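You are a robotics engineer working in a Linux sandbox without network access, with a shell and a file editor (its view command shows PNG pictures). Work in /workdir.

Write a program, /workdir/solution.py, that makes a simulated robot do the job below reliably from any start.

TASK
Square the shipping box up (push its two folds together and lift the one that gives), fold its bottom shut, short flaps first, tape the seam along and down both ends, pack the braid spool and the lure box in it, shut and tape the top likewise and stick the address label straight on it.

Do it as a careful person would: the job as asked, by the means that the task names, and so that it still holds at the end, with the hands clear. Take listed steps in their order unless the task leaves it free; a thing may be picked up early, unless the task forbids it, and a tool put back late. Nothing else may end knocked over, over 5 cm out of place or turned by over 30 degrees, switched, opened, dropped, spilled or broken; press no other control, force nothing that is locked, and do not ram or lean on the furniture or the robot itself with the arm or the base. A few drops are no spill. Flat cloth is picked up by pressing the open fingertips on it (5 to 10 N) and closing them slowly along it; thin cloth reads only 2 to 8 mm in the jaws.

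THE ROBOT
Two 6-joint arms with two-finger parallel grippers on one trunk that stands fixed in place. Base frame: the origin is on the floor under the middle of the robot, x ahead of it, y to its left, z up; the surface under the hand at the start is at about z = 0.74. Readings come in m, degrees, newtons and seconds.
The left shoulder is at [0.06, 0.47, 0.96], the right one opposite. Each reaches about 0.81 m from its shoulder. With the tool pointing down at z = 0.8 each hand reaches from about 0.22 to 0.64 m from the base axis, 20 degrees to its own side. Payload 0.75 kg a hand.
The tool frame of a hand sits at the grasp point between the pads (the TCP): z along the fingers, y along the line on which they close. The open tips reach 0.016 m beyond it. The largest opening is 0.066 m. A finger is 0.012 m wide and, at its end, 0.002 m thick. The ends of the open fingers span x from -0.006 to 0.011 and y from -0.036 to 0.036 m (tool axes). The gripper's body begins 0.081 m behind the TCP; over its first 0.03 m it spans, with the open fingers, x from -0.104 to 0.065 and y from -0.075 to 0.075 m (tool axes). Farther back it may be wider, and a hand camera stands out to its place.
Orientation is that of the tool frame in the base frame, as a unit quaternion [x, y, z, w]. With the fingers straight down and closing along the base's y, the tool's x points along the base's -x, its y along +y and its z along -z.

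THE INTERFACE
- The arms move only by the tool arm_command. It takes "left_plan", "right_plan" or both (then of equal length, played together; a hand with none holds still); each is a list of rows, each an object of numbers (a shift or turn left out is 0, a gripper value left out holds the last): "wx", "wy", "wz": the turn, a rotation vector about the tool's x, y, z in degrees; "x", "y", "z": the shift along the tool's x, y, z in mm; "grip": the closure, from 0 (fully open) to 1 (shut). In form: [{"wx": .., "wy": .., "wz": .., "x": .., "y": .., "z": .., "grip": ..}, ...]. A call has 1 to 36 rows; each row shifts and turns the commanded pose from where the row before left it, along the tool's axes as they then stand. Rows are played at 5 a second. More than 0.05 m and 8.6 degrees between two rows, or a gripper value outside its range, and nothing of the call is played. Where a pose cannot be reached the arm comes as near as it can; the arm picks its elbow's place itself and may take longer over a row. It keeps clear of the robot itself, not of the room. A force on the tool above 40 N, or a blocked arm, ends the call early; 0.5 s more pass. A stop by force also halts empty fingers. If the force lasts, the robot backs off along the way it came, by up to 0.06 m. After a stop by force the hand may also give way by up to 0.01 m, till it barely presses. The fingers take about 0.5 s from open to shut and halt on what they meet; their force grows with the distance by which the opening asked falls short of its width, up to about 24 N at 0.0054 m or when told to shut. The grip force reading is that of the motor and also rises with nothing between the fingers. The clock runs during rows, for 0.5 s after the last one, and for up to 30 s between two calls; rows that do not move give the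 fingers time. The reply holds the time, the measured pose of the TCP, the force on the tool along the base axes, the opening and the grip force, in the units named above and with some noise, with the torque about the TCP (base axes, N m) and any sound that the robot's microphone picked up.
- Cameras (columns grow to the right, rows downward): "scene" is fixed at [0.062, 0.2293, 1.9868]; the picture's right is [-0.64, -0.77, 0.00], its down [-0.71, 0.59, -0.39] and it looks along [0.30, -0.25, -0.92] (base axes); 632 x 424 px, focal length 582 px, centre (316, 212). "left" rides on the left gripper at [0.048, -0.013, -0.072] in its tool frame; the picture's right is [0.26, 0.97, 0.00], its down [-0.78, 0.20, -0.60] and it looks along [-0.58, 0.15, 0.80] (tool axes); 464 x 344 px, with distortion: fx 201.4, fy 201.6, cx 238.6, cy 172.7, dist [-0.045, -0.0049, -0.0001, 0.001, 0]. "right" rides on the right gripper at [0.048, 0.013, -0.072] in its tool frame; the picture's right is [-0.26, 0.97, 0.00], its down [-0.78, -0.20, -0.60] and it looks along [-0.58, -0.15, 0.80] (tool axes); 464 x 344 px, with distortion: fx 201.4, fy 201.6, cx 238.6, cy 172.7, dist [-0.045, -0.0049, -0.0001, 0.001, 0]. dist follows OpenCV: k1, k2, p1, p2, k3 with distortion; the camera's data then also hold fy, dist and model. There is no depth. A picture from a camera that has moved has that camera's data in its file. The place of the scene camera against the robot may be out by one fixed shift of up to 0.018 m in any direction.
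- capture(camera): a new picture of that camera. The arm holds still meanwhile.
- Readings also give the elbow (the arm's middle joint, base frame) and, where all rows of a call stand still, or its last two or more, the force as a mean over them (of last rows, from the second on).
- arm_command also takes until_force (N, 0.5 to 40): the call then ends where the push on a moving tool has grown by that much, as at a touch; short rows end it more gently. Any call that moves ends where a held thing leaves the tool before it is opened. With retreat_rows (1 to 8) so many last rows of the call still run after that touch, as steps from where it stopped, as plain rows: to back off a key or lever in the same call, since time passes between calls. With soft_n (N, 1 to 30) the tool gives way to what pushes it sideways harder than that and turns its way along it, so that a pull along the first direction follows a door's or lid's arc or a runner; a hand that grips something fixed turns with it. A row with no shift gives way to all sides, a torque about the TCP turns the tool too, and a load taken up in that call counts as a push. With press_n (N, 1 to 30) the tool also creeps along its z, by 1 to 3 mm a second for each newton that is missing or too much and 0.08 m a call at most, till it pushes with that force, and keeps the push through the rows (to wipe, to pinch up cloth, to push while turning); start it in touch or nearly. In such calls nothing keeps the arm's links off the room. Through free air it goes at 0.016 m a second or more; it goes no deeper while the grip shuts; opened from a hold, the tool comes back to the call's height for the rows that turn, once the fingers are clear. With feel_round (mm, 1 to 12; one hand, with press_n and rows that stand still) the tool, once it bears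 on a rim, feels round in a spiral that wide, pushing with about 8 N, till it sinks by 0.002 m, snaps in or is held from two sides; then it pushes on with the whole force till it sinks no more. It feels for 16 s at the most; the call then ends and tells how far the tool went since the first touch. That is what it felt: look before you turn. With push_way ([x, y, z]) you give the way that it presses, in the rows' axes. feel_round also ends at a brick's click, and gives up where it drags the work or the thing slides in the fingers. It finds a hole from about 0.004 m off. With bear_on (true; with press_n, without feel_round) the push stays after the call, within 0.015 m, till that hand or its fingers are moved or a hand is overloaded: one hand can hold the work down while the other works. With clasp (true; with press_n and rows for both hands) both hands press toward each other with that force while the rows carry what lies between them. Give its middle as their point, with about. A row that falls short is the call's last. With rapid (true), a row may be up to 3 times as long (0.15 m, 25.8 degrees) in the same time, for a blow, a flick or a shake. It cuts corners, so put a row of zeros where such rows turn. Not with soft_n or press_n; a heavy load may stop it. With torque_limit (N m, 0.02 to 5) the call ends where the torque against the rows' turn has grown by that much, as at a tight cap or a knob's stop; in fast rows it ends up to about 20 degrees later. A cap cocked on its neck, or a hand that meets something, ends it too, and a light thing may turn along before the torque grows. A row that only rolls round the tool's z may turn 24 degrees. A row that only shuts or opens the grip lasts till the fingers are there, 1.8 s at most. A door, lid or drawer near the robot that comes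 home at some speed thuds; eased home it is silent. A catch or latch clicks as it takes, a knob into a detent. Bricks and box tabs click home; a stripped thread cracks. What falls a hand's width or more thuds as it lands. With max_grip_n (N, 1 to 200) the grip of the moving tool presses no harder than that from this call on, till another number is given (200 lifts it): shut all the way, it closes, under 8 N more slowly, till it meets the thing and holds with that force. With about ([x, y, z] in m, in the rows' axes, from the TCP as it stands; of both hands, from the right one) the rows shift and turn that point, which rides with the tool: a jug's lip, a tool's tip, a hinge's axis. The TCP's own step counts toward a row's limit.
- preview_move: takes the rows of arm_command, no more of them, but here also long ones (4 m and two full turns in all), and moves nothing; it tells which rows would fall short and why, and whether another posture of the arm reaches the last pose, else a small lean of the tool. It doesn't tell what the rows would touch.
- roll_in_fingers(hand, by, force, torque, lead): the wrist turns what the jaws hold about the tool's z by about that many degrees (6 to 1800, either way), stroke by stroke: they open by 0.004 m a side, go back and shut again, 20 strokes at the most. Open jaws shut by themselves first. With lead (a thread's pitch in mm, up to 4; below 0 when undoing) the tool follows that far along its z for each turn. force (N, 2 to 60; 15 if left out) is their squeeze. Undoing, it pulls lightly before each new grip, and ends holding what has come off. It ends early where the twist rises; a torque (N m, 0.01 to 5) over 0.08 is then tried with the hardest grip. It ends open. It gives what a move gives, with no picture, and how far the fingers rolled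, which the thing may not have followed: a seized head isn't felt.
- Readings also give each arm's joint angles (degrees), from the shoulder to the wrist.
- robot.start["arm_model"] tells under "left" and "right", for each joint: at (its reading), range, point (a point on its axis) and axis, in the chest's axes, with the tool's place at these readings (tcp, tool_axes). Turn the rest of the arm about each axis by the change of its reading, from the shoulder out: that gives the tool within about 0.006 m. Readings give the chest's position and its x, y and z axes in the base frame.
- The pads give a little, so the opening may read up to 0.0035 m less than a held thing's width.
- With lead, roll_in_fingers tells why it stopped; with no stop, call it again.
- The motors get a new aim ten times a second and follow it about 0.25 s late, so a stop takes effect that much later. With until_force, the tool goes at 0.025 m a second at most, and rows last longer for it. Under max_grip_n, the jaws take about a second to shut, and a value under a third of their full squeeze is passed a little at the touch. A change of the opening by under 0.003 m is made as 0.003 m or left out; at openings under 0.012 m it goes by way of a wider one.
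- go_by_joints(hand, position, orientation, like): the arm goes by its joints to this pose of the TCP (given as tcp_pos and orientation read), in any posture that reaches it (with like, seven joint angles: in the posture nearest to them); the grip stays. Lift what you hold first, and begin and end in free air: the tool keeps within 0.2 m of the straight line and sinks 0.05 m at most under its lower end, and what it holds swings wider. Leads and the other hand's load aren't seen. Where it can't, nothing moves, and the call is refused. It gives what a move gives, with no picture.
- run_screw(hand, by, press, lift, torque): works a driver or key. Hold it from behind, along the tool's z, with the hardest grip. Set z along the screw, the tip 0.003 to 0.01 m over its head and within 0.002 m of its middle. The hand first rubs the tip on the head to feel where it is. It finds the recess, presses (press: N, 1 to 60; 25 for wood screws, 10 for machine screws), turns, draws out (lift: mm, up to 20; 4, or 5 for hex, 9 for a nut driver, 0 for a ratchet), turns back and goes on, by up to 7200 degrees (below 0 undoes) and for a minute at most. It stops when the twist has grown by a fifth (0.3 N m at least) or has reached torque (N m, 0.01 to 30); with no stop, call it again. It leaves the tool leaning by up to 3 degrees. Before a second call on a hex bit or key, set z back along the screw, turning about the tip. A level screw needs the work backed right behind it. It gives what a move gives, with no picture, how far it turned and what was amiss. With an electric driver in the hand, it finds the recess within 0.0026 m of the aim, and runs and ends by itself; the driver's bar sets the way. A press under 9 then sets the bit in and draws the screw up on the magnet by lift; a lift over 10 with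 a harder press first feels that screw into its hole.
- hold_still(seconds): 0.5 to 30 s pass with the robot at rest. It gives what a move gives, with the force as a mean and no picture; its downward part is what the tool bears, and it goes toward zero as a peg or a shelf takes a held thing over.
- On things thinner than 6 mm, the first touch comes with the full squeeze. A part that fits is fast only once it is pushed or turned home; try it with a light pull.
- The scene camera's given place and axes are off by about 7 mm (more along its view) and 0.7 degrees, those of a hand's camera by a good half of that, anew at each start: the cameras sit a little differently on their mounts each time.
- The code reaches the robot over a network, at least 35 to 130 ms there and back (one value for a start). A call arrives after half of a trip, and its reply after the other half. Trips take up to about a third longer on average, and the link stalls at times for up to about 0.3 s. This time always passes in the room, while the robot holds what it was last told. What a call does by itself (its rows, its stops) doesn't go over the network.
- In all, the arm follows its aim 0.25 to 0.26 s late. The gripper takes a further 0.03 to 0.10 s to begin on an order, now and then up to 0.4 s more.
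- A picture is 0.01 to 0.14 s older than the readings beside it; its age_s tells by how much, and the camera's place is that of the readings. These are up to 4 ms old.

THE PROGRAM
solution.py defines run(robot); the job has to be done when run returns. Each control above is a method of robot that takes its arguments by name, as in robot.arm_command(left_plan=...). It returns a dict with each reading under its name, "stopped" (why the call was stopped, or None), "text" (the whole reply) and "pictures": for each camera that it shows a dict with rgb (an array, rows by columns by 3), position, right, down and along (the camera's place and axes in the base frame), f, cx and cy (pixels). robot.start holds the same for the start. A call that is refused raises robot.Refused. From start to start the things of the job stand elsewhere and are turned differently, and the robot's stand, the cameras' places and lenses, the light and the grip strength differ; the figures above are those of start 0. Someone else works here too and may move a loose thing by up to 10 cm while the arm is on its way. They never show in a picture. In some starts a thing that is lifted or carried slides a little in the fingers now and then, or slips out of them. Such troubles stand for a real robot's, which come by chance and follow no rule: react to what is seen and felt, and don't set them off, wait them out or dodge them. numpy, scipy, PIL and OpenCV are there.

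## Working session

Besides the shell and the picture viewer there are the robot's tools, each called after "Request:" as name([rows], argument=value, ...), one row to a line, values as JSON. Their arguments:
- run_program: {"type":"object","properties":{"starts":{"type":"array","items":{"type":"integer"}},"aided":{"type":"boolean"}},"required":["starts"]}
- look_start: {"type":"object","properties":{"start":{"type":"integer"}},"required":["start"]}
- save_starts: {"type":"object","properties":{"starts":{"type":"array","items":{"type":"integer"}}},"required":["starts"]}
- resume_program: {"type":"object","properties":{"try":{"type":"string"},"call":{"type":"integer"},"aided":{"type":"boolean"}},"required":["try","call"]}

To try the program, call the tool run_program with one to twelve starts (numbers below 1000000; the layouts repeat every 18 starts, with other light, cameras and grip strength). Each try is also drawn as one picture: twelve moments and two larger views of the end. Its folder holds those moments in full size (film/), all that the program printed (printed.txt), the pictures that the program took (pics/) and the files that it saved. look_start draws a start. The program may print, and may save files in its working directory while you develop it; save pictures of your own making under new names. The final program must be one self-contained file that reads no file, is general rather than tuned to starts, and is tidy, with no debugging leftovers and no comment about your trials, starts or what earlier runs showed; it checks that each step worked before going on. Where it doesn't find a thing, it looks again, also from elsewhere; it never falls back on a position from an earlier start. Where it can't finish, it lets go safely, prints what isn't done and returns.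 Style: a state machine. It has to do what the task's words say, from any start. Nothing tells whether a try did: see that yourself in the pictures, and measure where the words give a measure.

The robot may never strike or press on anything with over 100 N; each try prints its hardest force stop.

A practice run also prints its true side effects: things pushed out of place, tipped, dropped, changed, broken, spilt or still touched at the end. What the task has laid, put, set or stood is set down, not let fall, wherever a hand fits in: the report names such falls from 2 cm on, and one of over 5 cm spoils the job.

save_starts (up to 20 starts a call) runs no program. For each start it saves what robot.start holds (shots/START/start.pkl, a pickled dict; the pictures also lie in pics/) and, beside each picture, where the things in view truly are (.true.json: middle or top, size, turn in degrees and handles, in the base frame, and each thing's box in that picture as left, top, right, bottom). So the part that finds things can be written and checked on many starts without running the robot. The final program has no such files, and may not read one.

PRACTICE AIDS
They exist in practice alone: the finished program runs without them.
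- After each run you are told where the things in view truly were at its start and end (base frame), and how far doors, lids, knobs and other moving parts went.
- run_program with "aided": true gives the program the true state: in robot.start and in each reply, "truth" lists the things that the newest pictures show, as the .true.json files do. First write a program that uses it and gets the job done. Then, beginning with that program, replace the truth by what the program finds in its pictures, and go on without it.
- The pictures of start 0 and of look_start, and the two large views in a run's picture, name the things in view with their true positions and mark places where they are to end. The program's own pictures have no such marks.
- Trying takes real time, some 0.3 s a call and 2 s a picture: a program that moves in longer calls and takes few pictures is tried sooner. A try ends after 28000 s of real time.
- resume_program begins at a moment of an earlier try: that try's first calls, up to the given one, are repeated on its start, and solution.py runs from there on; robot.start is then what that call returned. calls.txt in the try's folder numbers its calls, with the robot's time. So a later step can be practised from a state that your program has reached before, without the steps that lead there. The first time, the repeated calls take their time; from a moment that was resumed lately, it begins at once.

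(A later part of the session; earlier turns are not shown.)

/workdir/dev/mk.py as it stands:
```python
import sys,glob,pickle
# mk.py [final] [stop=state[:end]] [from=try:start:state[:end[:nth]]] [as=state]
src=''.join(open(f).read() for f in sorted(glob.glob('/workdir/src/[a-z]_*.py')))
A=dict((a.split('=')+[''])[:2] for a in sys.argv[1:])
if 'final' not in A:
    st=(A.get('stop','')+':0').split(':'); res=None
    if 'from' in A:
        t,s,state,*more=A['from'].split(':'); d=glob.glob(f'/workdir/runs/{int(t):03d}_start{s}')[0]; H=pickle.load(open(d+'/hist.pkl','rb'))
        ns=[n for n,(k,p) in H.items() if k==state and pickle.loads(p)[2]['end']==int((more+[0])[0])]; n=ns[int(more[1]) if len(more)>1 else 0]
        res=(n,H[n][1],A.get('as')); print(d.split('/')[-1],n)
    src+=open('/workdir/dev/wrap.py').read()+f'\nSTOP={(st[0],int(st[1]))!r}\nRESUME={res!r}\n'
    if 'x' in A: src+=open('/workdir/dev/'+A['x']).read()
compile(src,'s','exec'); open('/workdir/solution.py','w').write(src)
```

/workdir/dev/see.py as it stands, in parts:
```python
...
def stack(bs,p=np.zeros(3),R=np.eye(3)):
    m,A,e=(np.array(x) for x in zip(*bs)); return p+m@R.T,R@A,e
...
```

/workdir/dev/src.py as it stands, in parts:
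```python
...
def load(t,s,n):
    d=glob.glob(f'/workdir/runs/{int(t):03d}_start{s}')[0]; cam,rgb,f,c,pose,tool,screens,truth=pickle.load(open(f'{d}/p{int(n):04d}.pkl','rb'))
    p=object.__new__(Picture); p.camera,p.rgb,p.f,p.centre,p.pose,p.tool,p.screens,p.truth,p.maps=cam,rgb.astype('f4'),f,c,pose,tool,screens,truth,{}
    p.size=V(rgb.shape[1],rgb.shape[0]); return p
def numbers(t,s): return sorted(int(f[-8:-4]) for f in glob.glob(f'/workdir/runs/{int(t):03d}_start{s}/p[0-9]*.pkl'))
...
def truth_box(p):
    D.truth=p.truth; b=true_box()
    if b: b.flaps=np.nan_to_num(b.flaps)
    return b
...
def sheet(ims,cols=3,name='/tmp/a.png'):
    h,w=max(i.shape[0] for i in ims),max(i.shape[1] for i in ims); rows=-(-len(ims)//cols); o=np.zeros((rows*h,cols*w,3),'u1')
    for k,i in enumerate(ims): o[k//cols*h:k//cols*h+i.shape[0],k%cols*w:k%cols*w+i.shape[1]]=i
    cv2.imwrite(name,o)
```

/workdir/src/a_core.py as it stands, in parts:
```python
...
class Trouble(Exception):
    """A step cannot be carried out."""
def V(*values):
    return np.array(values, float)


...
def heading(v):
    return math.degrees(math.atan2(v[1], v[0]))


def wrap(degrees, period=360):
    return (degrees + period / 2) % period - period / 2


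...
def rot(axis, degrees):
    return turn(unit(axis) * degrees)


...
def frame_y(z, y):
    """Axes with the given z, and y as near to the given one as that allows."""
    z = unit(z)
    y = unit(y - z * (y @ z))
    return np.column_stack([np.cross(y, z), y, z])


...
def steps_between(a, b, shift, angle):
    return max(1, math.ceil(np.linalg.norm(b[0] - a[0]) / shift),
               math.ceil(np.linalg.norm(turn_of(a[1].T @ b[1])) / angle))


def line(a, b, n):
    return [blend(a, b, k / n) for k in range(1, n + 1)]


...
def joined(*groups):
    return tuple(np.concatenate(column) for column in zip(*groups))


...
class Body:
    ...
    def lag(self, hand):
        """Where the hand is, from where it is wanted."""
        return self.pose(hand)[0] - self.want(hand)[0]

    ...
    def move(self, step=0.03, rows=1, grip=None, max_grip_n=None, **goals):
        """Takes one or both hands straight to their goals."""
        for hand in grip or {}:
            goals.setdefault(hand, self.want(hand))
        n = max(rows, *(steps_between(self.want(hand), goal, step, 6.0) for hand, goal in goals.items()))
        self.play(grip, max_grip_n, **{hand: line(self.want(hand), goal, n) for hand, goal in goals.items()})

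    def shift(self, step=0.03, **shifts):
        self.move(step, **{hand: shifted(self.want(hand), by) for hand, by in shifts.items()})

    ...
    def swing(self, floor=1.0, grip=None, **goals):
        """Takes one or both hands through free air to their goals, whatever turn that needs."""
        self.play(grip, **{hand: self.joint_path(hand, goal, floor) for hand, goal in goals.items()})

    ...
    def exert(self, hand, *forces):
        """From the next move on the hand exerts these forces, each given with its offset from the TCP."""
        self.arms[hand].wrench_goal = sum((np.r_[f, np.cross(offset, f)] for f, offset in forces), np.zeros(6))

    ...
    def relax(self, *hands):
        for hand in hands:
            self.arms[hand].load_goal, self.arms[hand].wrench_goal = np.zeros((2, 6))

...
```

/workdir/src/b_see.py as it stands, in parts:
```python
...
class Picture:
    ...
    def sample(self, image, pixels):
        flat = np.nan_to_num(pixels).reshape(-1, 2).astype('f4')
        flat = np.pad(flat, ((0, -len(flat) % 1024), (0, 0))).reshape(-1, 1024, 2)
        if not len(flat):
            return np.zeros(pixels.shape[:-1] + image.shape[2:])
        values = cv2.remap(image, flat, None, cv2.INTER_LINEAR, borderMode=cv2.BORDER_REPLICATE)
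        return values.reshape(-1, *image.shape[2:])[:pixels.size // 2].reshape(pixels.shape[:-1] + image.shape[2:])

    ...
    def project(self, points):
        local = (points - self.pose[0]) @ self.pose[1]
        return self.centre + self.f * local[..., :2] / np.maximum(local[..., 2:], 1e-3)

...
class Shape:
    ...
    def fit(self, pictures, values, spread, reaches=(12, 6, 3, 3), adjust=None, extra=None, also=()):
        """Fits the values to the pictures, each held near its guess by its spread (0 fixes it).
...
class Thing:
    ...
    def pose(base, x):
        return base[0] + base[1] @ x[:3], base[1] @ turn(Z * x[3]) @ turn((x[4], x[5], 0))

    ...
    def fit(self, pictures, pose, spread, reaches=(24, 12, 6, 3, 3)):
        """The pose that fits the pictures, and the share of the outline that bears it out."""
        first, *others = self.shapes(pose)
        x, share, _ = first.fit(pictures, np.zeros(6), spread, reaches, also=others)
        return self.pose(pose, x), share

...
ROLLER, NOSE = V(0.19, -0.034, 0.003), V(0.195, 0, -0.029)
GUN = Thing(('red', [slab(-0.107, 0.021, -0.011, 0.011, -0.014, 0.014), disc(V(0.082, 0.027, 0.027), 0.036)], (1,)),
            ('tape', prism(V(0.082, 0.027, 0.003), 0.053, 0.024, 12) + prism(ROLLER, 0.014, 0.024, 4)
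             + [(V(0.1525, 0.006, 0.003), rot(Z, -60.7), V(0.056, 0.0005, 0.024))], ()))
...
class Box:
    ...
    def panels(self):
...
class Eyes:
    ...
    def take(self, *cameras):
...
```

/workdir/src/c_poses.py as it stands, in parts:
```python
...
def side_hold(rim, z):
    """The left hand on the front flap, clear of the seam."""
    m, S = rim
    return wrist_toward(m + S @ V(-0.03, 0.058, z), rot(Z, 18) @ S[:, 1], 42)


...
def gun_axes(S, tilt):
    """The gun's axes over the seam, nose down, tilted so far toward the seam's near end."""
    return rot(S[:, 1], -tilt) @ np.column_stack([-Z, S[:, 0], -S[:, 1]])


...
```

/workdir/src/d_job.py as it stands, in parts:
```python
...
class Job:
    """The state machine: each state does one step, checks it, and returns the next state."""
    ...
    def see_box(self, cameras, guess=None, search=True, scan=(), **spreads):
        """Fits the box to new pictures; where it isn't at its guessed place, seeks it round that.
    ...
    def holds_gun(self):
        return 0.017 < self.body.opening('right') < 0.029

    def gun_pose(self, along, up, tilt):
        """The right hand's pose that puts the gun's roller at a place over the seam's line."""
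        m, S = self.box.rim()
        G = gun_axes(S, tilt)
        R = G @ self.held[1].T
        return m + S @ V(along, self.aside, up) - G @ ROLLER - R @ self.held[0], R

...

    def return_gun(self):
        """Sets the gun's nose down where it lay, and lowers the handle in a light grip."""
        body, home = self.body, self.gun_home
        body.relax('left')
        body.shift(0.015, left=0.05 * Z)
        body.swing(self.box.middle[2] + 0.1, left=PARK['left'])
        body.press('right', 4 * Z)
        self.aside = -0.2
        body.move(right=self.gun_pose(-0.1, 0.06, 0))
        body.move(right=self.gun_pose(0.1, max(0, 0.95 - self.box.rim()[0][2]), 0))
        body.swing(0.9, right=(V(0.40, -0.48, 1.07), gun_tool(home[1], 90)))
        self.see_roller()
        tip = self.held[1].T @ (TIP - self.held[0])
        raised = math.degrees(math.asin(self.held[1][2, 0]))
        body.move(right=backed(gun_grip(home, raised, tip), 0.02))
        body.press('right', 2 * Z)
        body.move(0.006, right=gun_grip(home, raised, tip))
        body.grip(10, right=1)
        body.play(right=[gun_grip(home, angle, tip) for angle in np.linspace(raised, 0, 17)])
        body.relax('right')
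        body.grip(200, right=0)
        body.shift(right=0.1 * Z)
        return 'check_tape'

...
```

Request:
resume_program(try="077_start0", call=179, aided=true)

```text
start 0: the program ran to its end; ended at 418 s after 31 calls; force stops 0; side effects: order carton front bottom is still touched; order gun is still touched; picture: runs/079_start0/film.png
truly, at the start (base frame, m): shipping box middle [0.4, -0.09, 0.742], turned -90.0 degrees; braid spool middle [0.358, 0.067, 0.76], turned -87.0 degrees; shipping box inside top [0.355, -0.09, 0.828], turned -90.0 degrees; lure box middle [0.29, 0.14, 0.757], turned -87.0 degrees; address label middle [0.52, 0.14, 0.815], turned -90.0 degrees; shipping box front bottom flap middle [0.306, -0.09, 0.742], turned to 0.0 degrees (shut 90.0, open 0.0); shipping box left bottom flap middle [0.31, -0.055, 0.749], turned to 0.0 degrees (shut 90.0, open 0.0); shipping box back bottom flap middle [0.306, -0.26, 0.752], turned to 0.0 degrees (shut 90.0, open 0.0); shipping box left wall middle [0.4, -0.055, 0.749], turned to 2.0 degrees (shut 90.0, open 0.0); shipping box back wall middle [0.4, -0.26, 0.752], turned to 178.0 degrees (shut 90.0, open 0.0); shipping box front top flap middle [0.494, -0.09, 0.742], turned to 0.0 degrees (shut 90.0, open 0.0); shipping box left top flap middle [0.49, -0.055, 0.749], turned to 0.0 degrees (shut 90.0, open 0.0); shipping box back top flap middle [0.494, -0.26, 0.752], turned to 0.0 degrees (shut 90.0, open 0.0); label feeder middle [0.546, 0.14, 0.777], turned -90.0 degrees; red tape gun middle [0.414, -0.491, 0.769], turned 10.0 degrees; leaflet middle [0.734, -0.175, 0.873], turned -90.0 degrees
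truly, at the end (base frame, m): shipping box middle [0.443, -0.031, 0.876], turned 146.0 degrees; braid spool middle [0.358, 0.068, 0.76], turned -87.0 degrees; shipping box inside top [0.394, -0.103, 0.921], turned 146.0 degrees; lure box middle [0.29, 0.14, 0.757], turned -87.0 degrees; address label middle [0.52, 0.14, 0.815], turned -90.0 degrees; shipping box front bottom flap middle [0.419, -0.067, 0.927], turned to 90.3 degrees (shut 90.0, open 0.0); red tape gun middle [0.212, 0.028, 1.139], turned -34.0 degrees; shipping box right bottom flap middle [0.326, -0.059, 0.923], turned to 90.0 degrees (shut 90.0, open 0.0); shipping box back bottom flap middle [0.365, -0.136, 0.927], turned to 90.2 degrees (shut 90.0, open 0.0); shipping box left bottom flap middle [0.458, -0.144, 0.923], turned to 90.0 degrees (shut 90.0, open 0.0); shipping box right wall middle [0.291, -0.033, 0.876], turned to 87.8 degrees (shut 90.0, open 0.0); shipping box left wall middle [0.493, -0.17, 0.876], turned to 87.8 degrees (shut 90.0, open 0.0); shipping box right top flap middle [0.291, -0.033, 0.787], turned to 0.0 degrees (shut 90.0, open 0.0); label feeder middle [0.546, 0.14, 0.777], turned -90.0 degrees; leaflet middle [0.734, -0.175, 0.873], turned -90.0 degrees
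truly, parts that move: shipping box front bottom flap turns from 90 (shut) to 0 (open) degrees: 0 at the start, 0 to 90.3 on the way, 90.3 at the end; shipping box left bottom flap turns from 90 (shut) to 0 (open) degrees: 0 at the start, 0 to 90 on the way, 90 at the end; shipping box back bottom flap turns from 90 (shut) to 0 (open) degrees: 0 at the start, 0 to 90.3 on the way, 90.2 at the end; shipping box left wall turns from 90 (shut) to 0 (open) degrees: 2 at the start, 2 to 87.8 on the way, 87.8 at the end; shipping box back wall turns from 90 (shut) to 0 (open) degrees: 178 at the start, 92.1 to 178 on the way, 92.2 at the end; shipping box front top flap turns from 90 (shut) to 0 (open) degrees: 0 at the start, -0.6 to 0 on the way, -0.5 at the end; shipping box left top flap turns from 90 (shut) to 0 (open) degrees: 0 at the start, 0 to 0 on the way, 0 at the end; shipping box back top flap turns from 90 (shut) to 0 (open) degrees: 0 at the start, 0 to 0 on the way, 0 at the end
```

```bash
cd /workdir; C=140 dev/G 79 0 '#190' 45
```

```text
#190 t395 |r 254 0 1130 e -3 -1 0 F -0 -8 -4 GUN 9 4 -3 psi 42 de 0 Q -99 -7 15 tilt 29 off -1
    ['heard: rip']
   roller -96 -1 12 held 12 0 2 40 aside -1 < 0.61>
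#192 t398 |r 205 35 1112 e -3 -2 2 F 1 -9 -4 GUN 9 5 -3 psi 42 de 0 Q -123 -9 15 tilt 41 off -2
    ['heard: rip']
   roller -118 1 12 held 12 1 2 39 aside -1 < 0.56>
#194 t399 |r 170 56 1083 e -6 -2 -3 F 2 -11 -7 GUN 10 5 -4 psi 42 de 0 Q -140 -18 3 tilt 50 off -3 || 388 -100 876 yaw -35 c88 [90 90 90 90]
#195 t401 |r 150 70 1061 e -5 -2 -1 F 3 -12 -7 GUN 10 5 -4 psi 42 de 1 Q -147 -17 -2 tilt 57 off -3
   roller -138 -14 -2 held 12 0 2 41 aside -1 < 0.48>
#197 t403 |r 153 80 1038 e 3 -4 -1 F 0 -0 -3 GUN 9 5 -5 psi 42 de -0 Q -140 -3 -15 tilt 61 off -2
   roller -129 -6 -12 held 12 0 2 43 aside 6 < 0.40>
#199 t404 |r 155 80 1030 e 4 -6 0 F -3 4 -2 GUN 8 5 -4 psi 43 de -1 Q -136 -1 -18 tilt 63 off -2 || 389 -100 876 yaw -35 c88 [90 90 90 90]
   roller -124 -3 -17 held 13 0 3 44 aside 9 < 0.52>
#201 t405 |r 160 79 1019 e 4 -5 -7 F -6 16 -5 GUN 8 5 -4 psi 44 de -4 Q -136 0 -35 tilt 61 off -2 || 389 -101 876 yaw -35 c88 [90 90 90 90]
    ['heard: rip']
   roller -125 -1 -33 held 12 1 3 45 aside 10 < 0.34>
#203 t407 |r 165 76 1010 e 3 -4 -6 F -6 13 -5 GUN 9 4 -4 psi 45 de -7 Q -137 0 -52 tilt 57 off -2 || 390 -101 876 yaw -35 c88 [90 90 90 90]
   roller -125 10 -51 held 12 1 3 42 aside 11 < 0.44>
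#205 t408 |r 166 69 1004 e 2 -4 2 F -4 4 -1 GUN 9 5 -5 psi 45 de -7 Q -138 -10 -61 tilt 57 off -5 || 392 -101 876 yaw -34 c88 [90 90 90 90]
   roller -123 0 -61 held 13 1 4 42 aside 5 < 0.38>
#207 t409 |r 166 66 988 e 0 -6 1 F -5 3 -1 GUN 9 5 -5 psi 47 de -9 Q -139 -21 -80 tilt 55 off -7 || 392 -101 876 yaw -34 c88 [90 90 90 90]
#208 t411 |r 128 91 1019 e -5 -3 2 F 3 -8 -4 GUN 11 6 -4 psi 47 de -8 Q -205 -18 -69 tilt 47 off -6 || 392 -101 876 yaw -34 c88 [90 90 90 90
#209 t414 |r 161 73 1102 e -4 0 -5 F -1 2 -8 GUN 13 5 -2 psi 42 de -6 Q -222 3 -16 tilt 28 off -1
    ['heard: snap']
#210 t418 |r 191 53 1193 e -5 2 -3 F 1 2 -8 GUN 14 4 0 psi 42 de -1 Q -237 4 63 tilt 13 off -0
== return_gun end 0 at call 210 cpu 2
```

```bash
cd /workdir; cat > dev/tab.py <<'E'
from src import *
# tab.py try:start:n:end ... rectified end walls (end +1 far, -1 near, 0 top)
ims=[]
for a in sys.argv[1:]:
    t,s,n,e=map(int,a.split(':')); p=load(t,s,n); b=truth_box(p); m=b.middle+V(-0.006,0.001,0.051); S=rot(Z,wrap(heading(b.axes[:,1])+35,180)-35)
    u,v=np.meshgrid(np.arange(-0.1,0.1,0.0005),np.arange(-0.02,0.12,0.0005))
    P=m+np.stack([0*u+e*0.12,u,-v],-1)@S.T
    im=np.clip(p.sample(p.rgb,p.project(P))[...,::-1],0,255).astype('u1').copy()
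    for k in range(0,110,10): cv2.line(im,(0,40+2*k),(12 if k%50 else 30,40+2*k),(255,255,255))
    ims.append(im)
sheet(ims,4)
E
cat > dev/x1.py <<'E'
def exp(self):
    self.aside=-0.2; self.body.move(right=self.gun_pose(-0.1,0.06,0)); self.eyes.take('scene')
Job.exp=exp
E
python3 dev/mk.py from=79:0:return_gun as=exp x=x1.py
```

```text
079_start0 210
```

Request:
resume_program(try="079_start0", call=210, aided=true)

```text
start 0: the program ran to its end; ended at 420 s after 2 calls; force stops 0; side effects: order carton front bottom is still touched; order gun is still touched; picture: runs/080_start0/film.png
truly, at the start (base frame, m): shipping box middle [0.4, -0.09, 0.742], turned -90.0 degrees; braid spool middle [0.358, 0.067, 0.76], turned -87.0 degrees; shipping box inside top [0.355, -0.09, 0.828], turned -90.0 degrees; lure box middle [0.29, 0.14, 0.757], turned -87.0 degrees; address label middle [0.52, 0.14, 0.815], turned -90.0 degrees; shipping box front bottom flap middle [0.306, -0.09, 0.742], turned to 0.0 degrees (shut 90.0, open 0.0); shipping box left bottom flap middle [0.31, -0.055, 0.749], turned to 0.0 degrees (shut 90.0, open 0.0); shipping box back bottom flap middle [0.306, -0.26, 0.752], turned to 0.0 degrees (shut 90.0, open 0.0); shipping box left wall middle [0.4, -0.055, 0.749], turned to 2.0 degrees (shut 90.0, open 0.0); shipping box back wall middle [0.4, -0.26, 0.752], turned to 178.0 degrees (shut 90.0, open 0.0); shipping box front top flap middle [0.494, -0.09, 0.742], turned to 0.0 degrees (shut 90.0, open 0.0); shipping box left top flap middle [0.49, -0.055, 0.749], turned to 0.0 degrees (shut 90.0, open 0.0); shipping box back top flap middle [0.494, -0.26, 0.752], turned to 0.0 degrees (shut 90.0, open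 0.0); label feeder middle [0.546, 0.14, 0.777], turned -90.0 degrees; red tape gun middle [0.414, -0.491, 0.769], turned 10.0 degrees; leaflet middle [0.734, -0.175, 0.873], turned -90.0 degrees
truly, at the end (base frame, m): shipping box middle [0.443, -0.031, 0.876], turned 146.0 degrees; braid spool middle [0.358, 0.068, 0.76], turned -87.0 degrees; shipping box inside top [0.394, -0.103, 0.921], turned 146.0 degrees; lure box middle [0.29, 0.14, 0.757], turned -87.0 degrees; address label middle [0.52, 0.14, 0.815], turned -90.0 degrees; shipping box front bottom flap middle [0.419, -0.067, 0.927], turned to 90.3 degrees (shut 90.0, open 0.0); red tape gun middle [0.231, -0.231, 1.132], turned 104.0 degrees; shipping box right bottom flap middle [0.326, -0.058, 0.923], turned to 90.0 degrees (shut 90.0, open 0.0); shipping box back bottom flap middle [0.365, -0.136, 0.927], turned to 90.2 degrees (shut 90.0, open 0.0); shipping box left bottom flap middle [0.458, -0.144, 0.923], turned to 90.0 degrees (shut 90.0, open 0.0); shipping box right wall middle [0.291, -0.033, 0.876], turned to 87.8 degrees (shut 90.0, open 0.0); shipping box back wall middle [0.341, -0.172, 0.876], turned to 92.2 degrees (shut 90.0, open 0.0); shipping box right top flap middle [0.291, -0.033, 0.787], turned to 0.0 degrees (shut 90.0, open 0.0); label feeder middle [0.546, 0.14, 0.777], turned -90.0 degrees; leaflet middle [0.734, -0.175, 0.873], turned -90.0 degrees
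truly, parts that move: shipping box front bottom flap turns from 90 (shut) to 0 (open) degrees: 0 at the start, 0 to 90.3 on the way, 90.3 at the end; shipping box left bottom flap turns from 90 (shut) to 0 (open) degrees: 0 at the start, 0 to 90 on the way, 90 at the end; shipping box back bottom flap turns from 90 (shut) to 0 (open) degrees: 0 at the start, 0 to 90.3 on the way, 90.2 at the end; shipping box left wall turns from 90 (shut) to 0 (open) degrees: 2 at the start, 2 to 2 on the way, 2 at the end; shipping box back wall turns from 90 (shut) to 0 (open) degrees: 178 at the start, 92.1 to 178 on the way, 92.2 at the end; shipping box front top flap turns from 90 (shut) to 0 (open) degrees: 0 at the start, 0 to 0 on the way, 0 at the end; shipping box left top flap turns from 90 (shut) to 0 (open) degrees: 0 at the start, 0 to 0 on the way, 0 at the end; shipping box back top flap turns from 90 (shut) to 0 (open) degrees: 0 at the start, 0 to 0 on the way, 0 at the end
```

```bash
cd /workdir/dev; python3 tab.py 78:0:219:1 78:0:220:-1 80:0:212:-1
```

```text
(no output)
```

View /tmp/a.png

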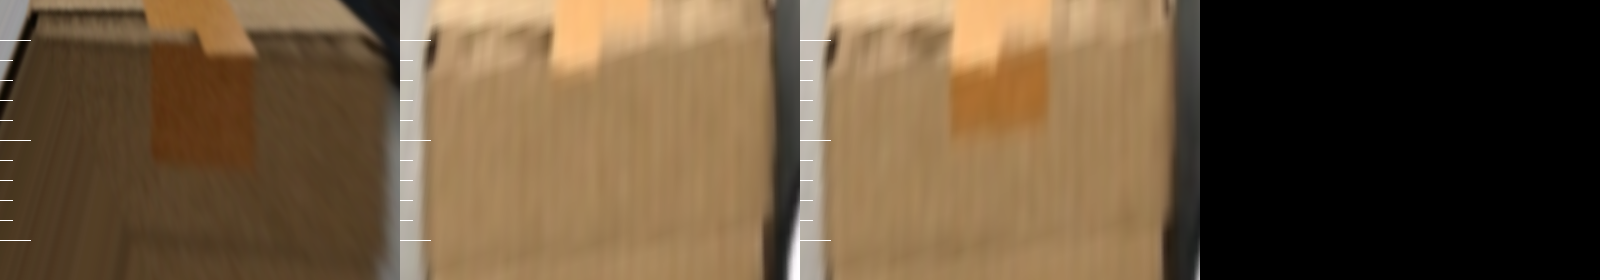

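```bash
cd /workdir; python3 - <<'E'
s=open('src/d_job.py').read()
a=s.index("    def gun_pose(self"); b=s.index("    def return_gun(self)")
s=s[:a]+'''    def gun_pose(self, along, up, tilt, flex=0.0):
        """The right hand's pose that puts the gun's roller at a place over the seam's line."""
        m, S = self.box.rim()
        R = gun_axes(S, tilt + flex) @ self.held[1].T
        return m + S @ V(along, self.aside, up) - gun_axes(S, tilt) @ ROLLER - R @ self.held[0], R

    def roll(self, along, up, tilt, push=(0, 0), step=0.008):
        """Takes the roller to a place, pushing with so many newtons along the seam and upward; steers it on the seam."""
        m, S = self.box.rim()
        p, R = self.gun_pose(along, up, tilt, 2 * push[0])
        grip, G = R @ self.held[0], R @ self.held[1]
        self.body.exert('right', (S @ V(push[0], 0, push[1]), grip + G @ ROLLER), (4 * Z, grip + G @ V(0.07, 0.01, 0)))
        self.body.move(step, 3, right=(p, R))
        p, R = self.body.pose('right')
        off = (p + R @ (self.held[0] + self.held[1] @ ROLLER) - m) @ S[:, 1]
        self.aside = np.clip(self.aside - 0.6 * off, -0.015, 0.015)

    def see_roller(self, *cameras):
        """Where the roller is from the middle of the seam. Also renews how the gun sits in the hand;
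        by the hand's own camera alone only where it has clearly slid."""
        pictures = self.eyes.take('right', *cameras)
        for picture in pictures[1:]:
            picture.screens = joined(picture.screens, self.box.panels())
        p, R = pictures[0].tool
        spreads = (0.004, 0.001, 0.003, 5, 1, 6) if cameras else (0.002, 0.001, 0.0005, 5, 0.3, 2)
        (origin, G), share = GUN.fit(pictures, (p + R @ self.held[0], R @ self.held[1]), spreads, (30, 16, 8, 4, 3))
        if share < 0.15 or not self.holds_gun():
            raise Trouble('the gun is not in the hand')
        held = R.T @ (origin - p), frame_y(R.T @ G[:, 2] * V(1, 0, 1), -Y)
        if cameras or steps_between(self.held, held, 0.006, 4.5) > 1:
            self.held = held
        m, S = self.box.rim()
        return S.T @ (origin + G @ ROLLER - m)

    def start_tape(self):
        """Sticks the tape on the far end, and rolls it up that and over the edge."""
        self.aside = 0.0
        self.body.swing(0.9, right=self.gun_pose(0.16, 0.035, 0))
        self.see_roller('left')
        self.roll(0.165, -0.015, -10, step=0.015)
        self.see_roller('left')
        self.roll(0.155, -0.05, -15, step=0.015)
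        for up, tilt in ((-0.048, -14), (-0.042, -12), (-0.022, -7), (0, 0)):
            self.roll(0.134, up, tilt, (-3.5, 0))
        along, _, height = self.see_roller('left')
        while along > 0.126 and height < 0.012 and up < 0.05:
            up += np.clip(0.006 - height, 0.005, 0.012)
            self.roll(0.134, up, 2, (-3, 0))
            along, _, height = self.see_roller('left')
        self.level = 0.014
        self.roll(0.11, self.level, 0, (0, -5))
        self.roll_on(0.075, 0)
        self.see_roller('left')
        return 'finish_tape'

    def roll_on(self, along, tilt):
        self.level += np.clip(self.body.lag('right')[2], -0.004, 0.004)
        self.roll(along, self.level, tilt, (0, -5))

    def finish_tape(self):
        """The left hand moves aside; the gun goes on along the seam and down the near end, and cuts the tape."""
        body = self.body
        rim = self.box.rim()
        body.relax('left')
        body.shift(0.012, left=rim[1] @ V(-0.01, 0, 0.05))
        body.move(left=side_hold(rim, 0.03))
        body.move(0.01, left=side_hold(rim, -0.008))
        self.see_box(['scene'], search=False, place=0.005, yaw=2)
        for along, tilt in ((0.04, 10), (0, 18), (-0.04, 24), (-0.08, 30), (-0.112, 42)):
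            self.roll_on(along, tilt)
            if along in (0, -0.08):
                self.see_roller()
        self.roll(-0.124, self.level - 0.004, 52, (0, -3))
        self.roll(-0.135, 0, 60, (0, -2))
        self.roll(-0.137, -0.01, 65, (1.5, -1))
        along = -0.135
        for up in (-0.01, -0.014, -0.03, -0.044, -0.054):
            self.roll(along, up, 66, (3.5, 0))
            along += np.clip(body.lag('right') @ rim[1][:, 0], -0.005, 0.005)
        for along, up, tilt in ((-0.17, -0.045, 58), (-0.19, -0.005, 35), (-0.22, 0.065, 15)):
            self.roll(along, up, tilt)
        return 'return_gun'

'''+s[b:]
open('src/d_job.py','w').write(s)
E
python3 dev/mk.py from=77:0:start_tape
```

```text
077_start0 157
```

Request:
resume_program(try="077_start0", call=157, aided=true)

```text
start 0: the program ran to its end; ended at 384 s after 22 calls; force stops 0; side effects: order carton front bottom is still touched; order gun is still touched; picture: runs/081_start0/film.png
truly, at the start (base frame, m): shipping box middle [0.4, -0.09, 0.742], turned -90.0 degrees; braid spool middle [0.358, 0.067, 0.76], turned -87.0 degrees; shipping box inside top [0.355, -0.09, 0.828], turned -90.0 degrees; lure box middle [0.29, 0.14, 0.757], turned -87.0 degrees; address label middle [0.52, 0.14, 0.815], turned -90.0 degrees; shipping box front bottom flap middle [0.306, -0.09, 0.742], turned to 0.0 degrees (shut 90.0, open 0.0); shipping box left bottom flap middle [0.31, -0.055, 0.749], turned to 0.0 degrees (shut 90.0, open 0.0); shipping box back bottom flap middle [0.306, -0.26, 0.752], turned to 0.0 degrees (shut 90.0, open 0.0); shipping box left wall middle [0.4, -0.055, 0.749], turned to 2.0 degrees (shut 90.0, open 0.0); shipping box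 back wall middle [0.4, -0.26, 0.752], turned to 178.0 degrees (shut 90.0, open 0.0); shipping box front top flap middle [0.494, -0.09, 0.742], turned to 0.0 degrees (shut 90.0, open 0.0); shipping box left top flap middle [0.49, -0.055, 0.749], turned to 0.0 degrees (shut 90.0, open 0.0); shipping box back top flap middle [0.494, -0.26, 0.752], turned to 0.0 degrees (shut 90.0, open 0.0); label feeder middle [0.546, 0.14, 0.777], turned -90.0 degrees; red tape gun middle [0.414, -0.491, 0.769], turned 10.0 degrees; leaflet middle [0.734, -0.175, 0.873], turned -90.0 degrees
truly, at the end (base frame, m): shipping box middle [0.398, 0.0, 0.876], turned 147.0 degrees; braid spool middle [0.358, 0.068, 0.76], turned -87.0 degrees; shipping box inside top [0.35, -0.072, 0.921], turned 147.0 degrees; lure box middle [0.29, 0.14, 0.757], turned -87.0 degrees; address label middle [0.52, 0.14, 0.815], turned -90.0 degrees; shipping box front bottom flap middle [0.374, -0.036, 0.927], turned to 90.2 degrees (shut 90.0, open 0.0); red tape gun middle [0.499, -0.169, 1.073], turned -77.0 degrees; shipping box left bottom flap middle [0.414, -0.112, 0.923], turned to 89.9 degrees (shut 90.0, open 0.0); shipping box back bottom flap middle [0.321, -0.105, 0.927], turned to 90.2 degrees (shut 90.0, open 0.0); shipping box right bottom flap middle [0.281, -0.028, 0.923], turned to 89.9 degrees (shut 90.0, open 0.0); shipping box front top flap middle [0.399, 0.001, 0.783], turned to -1.6 degrees (shut 90.0, open 0.0); shipping box back wall middle [0.297, -0.141, 0.876], turned to 92.3 degrees (shut 90.0, open 0.0); shipping box right wall middle [0.246, -0.003, 0.876], turned to 87.7 degrees (shut 90.0, open 0.0); shipping box right top flap middle [0.246, -0.003, 0.787], turned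 to 0.0 degrees (shut 90.0, open 0.0); label feeder middle [0.546, 0.14, 0.777], turned -90.0 degrees; leaflet middle [0.734, -0.175, 0.873], turned -90.0 degrees
truly, parts that move: shipping box front bottom flap turns from 90 (shut) to 0 (open) degrees: 0 at the start, 0 to 90.3 on the way, 90.2 at the end; shipping box left bottom flap turns from 90 (shut) to 0 (open) degrees: 0 at the start, 0 to 90 on the way, 89.9 at the end; shipping box back bottom flap turns from 90 (shut) to 0 (open) degrees: 0 at the start, 0 to 90.3 on the way, 90.2 at the end; shipping box left wall turns from 90 (shut) to 0 (open) degrees: 2 at the start, 2 to 87.8 on the way, 87.8 at the end; shipping box back wall turns from 90 (shut) to 0 (open) degrees: 178 at the start, 92.2 to 178 on the way, 92.3 at the end; shipping box front top flap turns from 90 (shut) to 0 (open) degrees: 0 at the start, -1.6 to 0 on the way, -1.6 at the end; shipping box left top flap turns from 90 (shut) to 0 (open) degrees: 0 at the start, -0.1 to 0 on the way, -0.1 at the end; shipping box back top flap turns from 90 (shut) to 0 (open) degrees: 0 at the start, 0 to 3.3 on the way, 3.3 at the end
EXC Trouble('the box is not seen')
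```

```bash
cd /workdir; C=140 dev/G 81 0 | sed '/return_gun/q' | sed -E 's/ F [-0-9 ]+GUN [-0-9 ]+psi/ psi/' | tr '\n' '~' | sed "s/~ *\['heard: / ['/g" | tr '~' '\n'; cd dev; N=$(python3 -c "from src import *; print(numbers(81,0)[-1])"); python3 tab.py 81:0:$((N-1)):1 81:0:$N:-1
```

```text
== start_tape end 0 at call 157 cpu 0
#158 t364 |r 538 -269 1137 e -14 -66 -18 psi 41 de 0 Q 104 -26 53 tilt -26 off 3 || 394 -101 876 yaw -35 c88 [90 90 90
#159 t366 |r 551 -201 1160 e -1 2 4 psi 41 de 0 Q 158 9 41 tilt 0 off 2
   roller 162 9 36 held 10 0 0 41 aside 0 < 0.44>
#162 t368 |r 582 -226 1103 e -2 1 4 psi 41 de 0 Q 166 -2 -8 tilt -10 off -0 || 393 -101 876 yaw -35 c88 [90 90 90 90]
   roller 164 2 -12 held 10 0 1 40 aside 0 < 0.36>
#165 t370 |r 587 -229 1062 e -1 2 4 psi 41 de 0 Q 155 -1 -43 tilt -15 off -0
#166 t371 |r 564 -214 1057 e -5 4 -5 psi 42 de 7 Q 137 -11 -47 tilt -16 off -3 || 383 -94 876 yaw -35 c88 [90 90 90 90] ['rip']
#167 t372 |r 560 -206 1064 e -5 6 -7 psi 41 de 7 Q 136 -6 -43 tilt -14 off -2 || 382 -92 876 yaw -35 c88 [90 90 90 90]
#168 t373 |r 546 -195 1091 e -6 7 -6 psi 41 de 6 Q 135 -5 -22 tilt -9 off -2 ['rip']
#169 t375 |r 527 -182 1122 e -5 6 -2 psi 41 de 7 Q 136 -2 2 tilt -1 off -1 ['rip']
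   roller 123 1 -2 held 10 0 0 41 aside 0 < 0.38>
#172 t376 |r 515 -177 1128 e 3 -2 -10 psi 41 de 1 Q 132 -7 6 tilt 1 off -2
#173 t378 |r 497 -167 1132 e 12 -14 -2 psi 42 de 5 Q 131 -8 7 tilt 7 off -1 ['rip']
   roller 117 -6 2 held 12 -1 3 42 aside 5 < 0.45>
== finish_tape end 0 at call 175 cpu 1
#176 t380 |l 384 -90 973 e 2 -1 -6 F 0 -0 -4 w65.8 g0 || 350 -67 876 yaw -33 c88 [90 90 90 90]
#177 t382 |l 403 -25 970 e 3 1 1 F -9 7 -1 w65.8 g0
#178 t384 |l 401 -28 946 e 1 -3 15 F 2 0 13 w66.0 g0 || 348 -70 876 yaw -33 c88 [90 90 90 90]
Traceback (most recent call last): < 0.35>
  File "solution.py", line 1532, in run
    try: job.run()
         






^^
  File "solution.py", line 1001, in run
    self.state = self.step(self.state)
                 








^^^^^^^^^^^^
  File "solution.py", line 1506, in step
    r=_step(self,state)
  File "solution.py", line 1004, in step
    return getattr(self, state)()
           



















^^
  File "solution.py", line 1375, in finish_tape
    self.see_box(['scene'], search=False, place=0.005, yaw=2)
    











^^^^^^^^^^^^^^^^^^^^^^^^^^^^^^^^^^^^^^^^^^^^^
  File "solution.py", line 1488, in see
    b=_see(self,*a,**k); t=true_box()
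  File "solution.py", line 1026, in see_box
    raise Trouble('the box is not seen')
<run_path>.Trouble: the box is not seen
Traceback (most recent call last):
  File "/workdir/dev/tab.py", line 5, in <module>
    t,s,n,e=map(int,a.split(':')); p=load(t,s,n); b=truth_box(p); m=b.middle+V(-0.006,0.001,0.051); S=rot(Z,wrap(heading(b.axes[:,1])+35,180)-35)
                                     ~~~~^^^^^^^
  File "/workdir/dev/src.py", line 18, in load
    d=glob.glob(f'/workdir/runs/{int(t):03d}_start{s}')[0]; cam,rgb,f,c,pose,tool,screens,truth=pickle.load(open(f'{d}/p{int(n):04d}.pkl','rb'))
                                                                                                            ~~~~^^^^^^^^^^^^^^^^^^^^^^^^^^^^^^^
FileNotFoundError: [Errno 2] No such file or directory: '/workdir/runs/081_start0/p0178.pkl'
```

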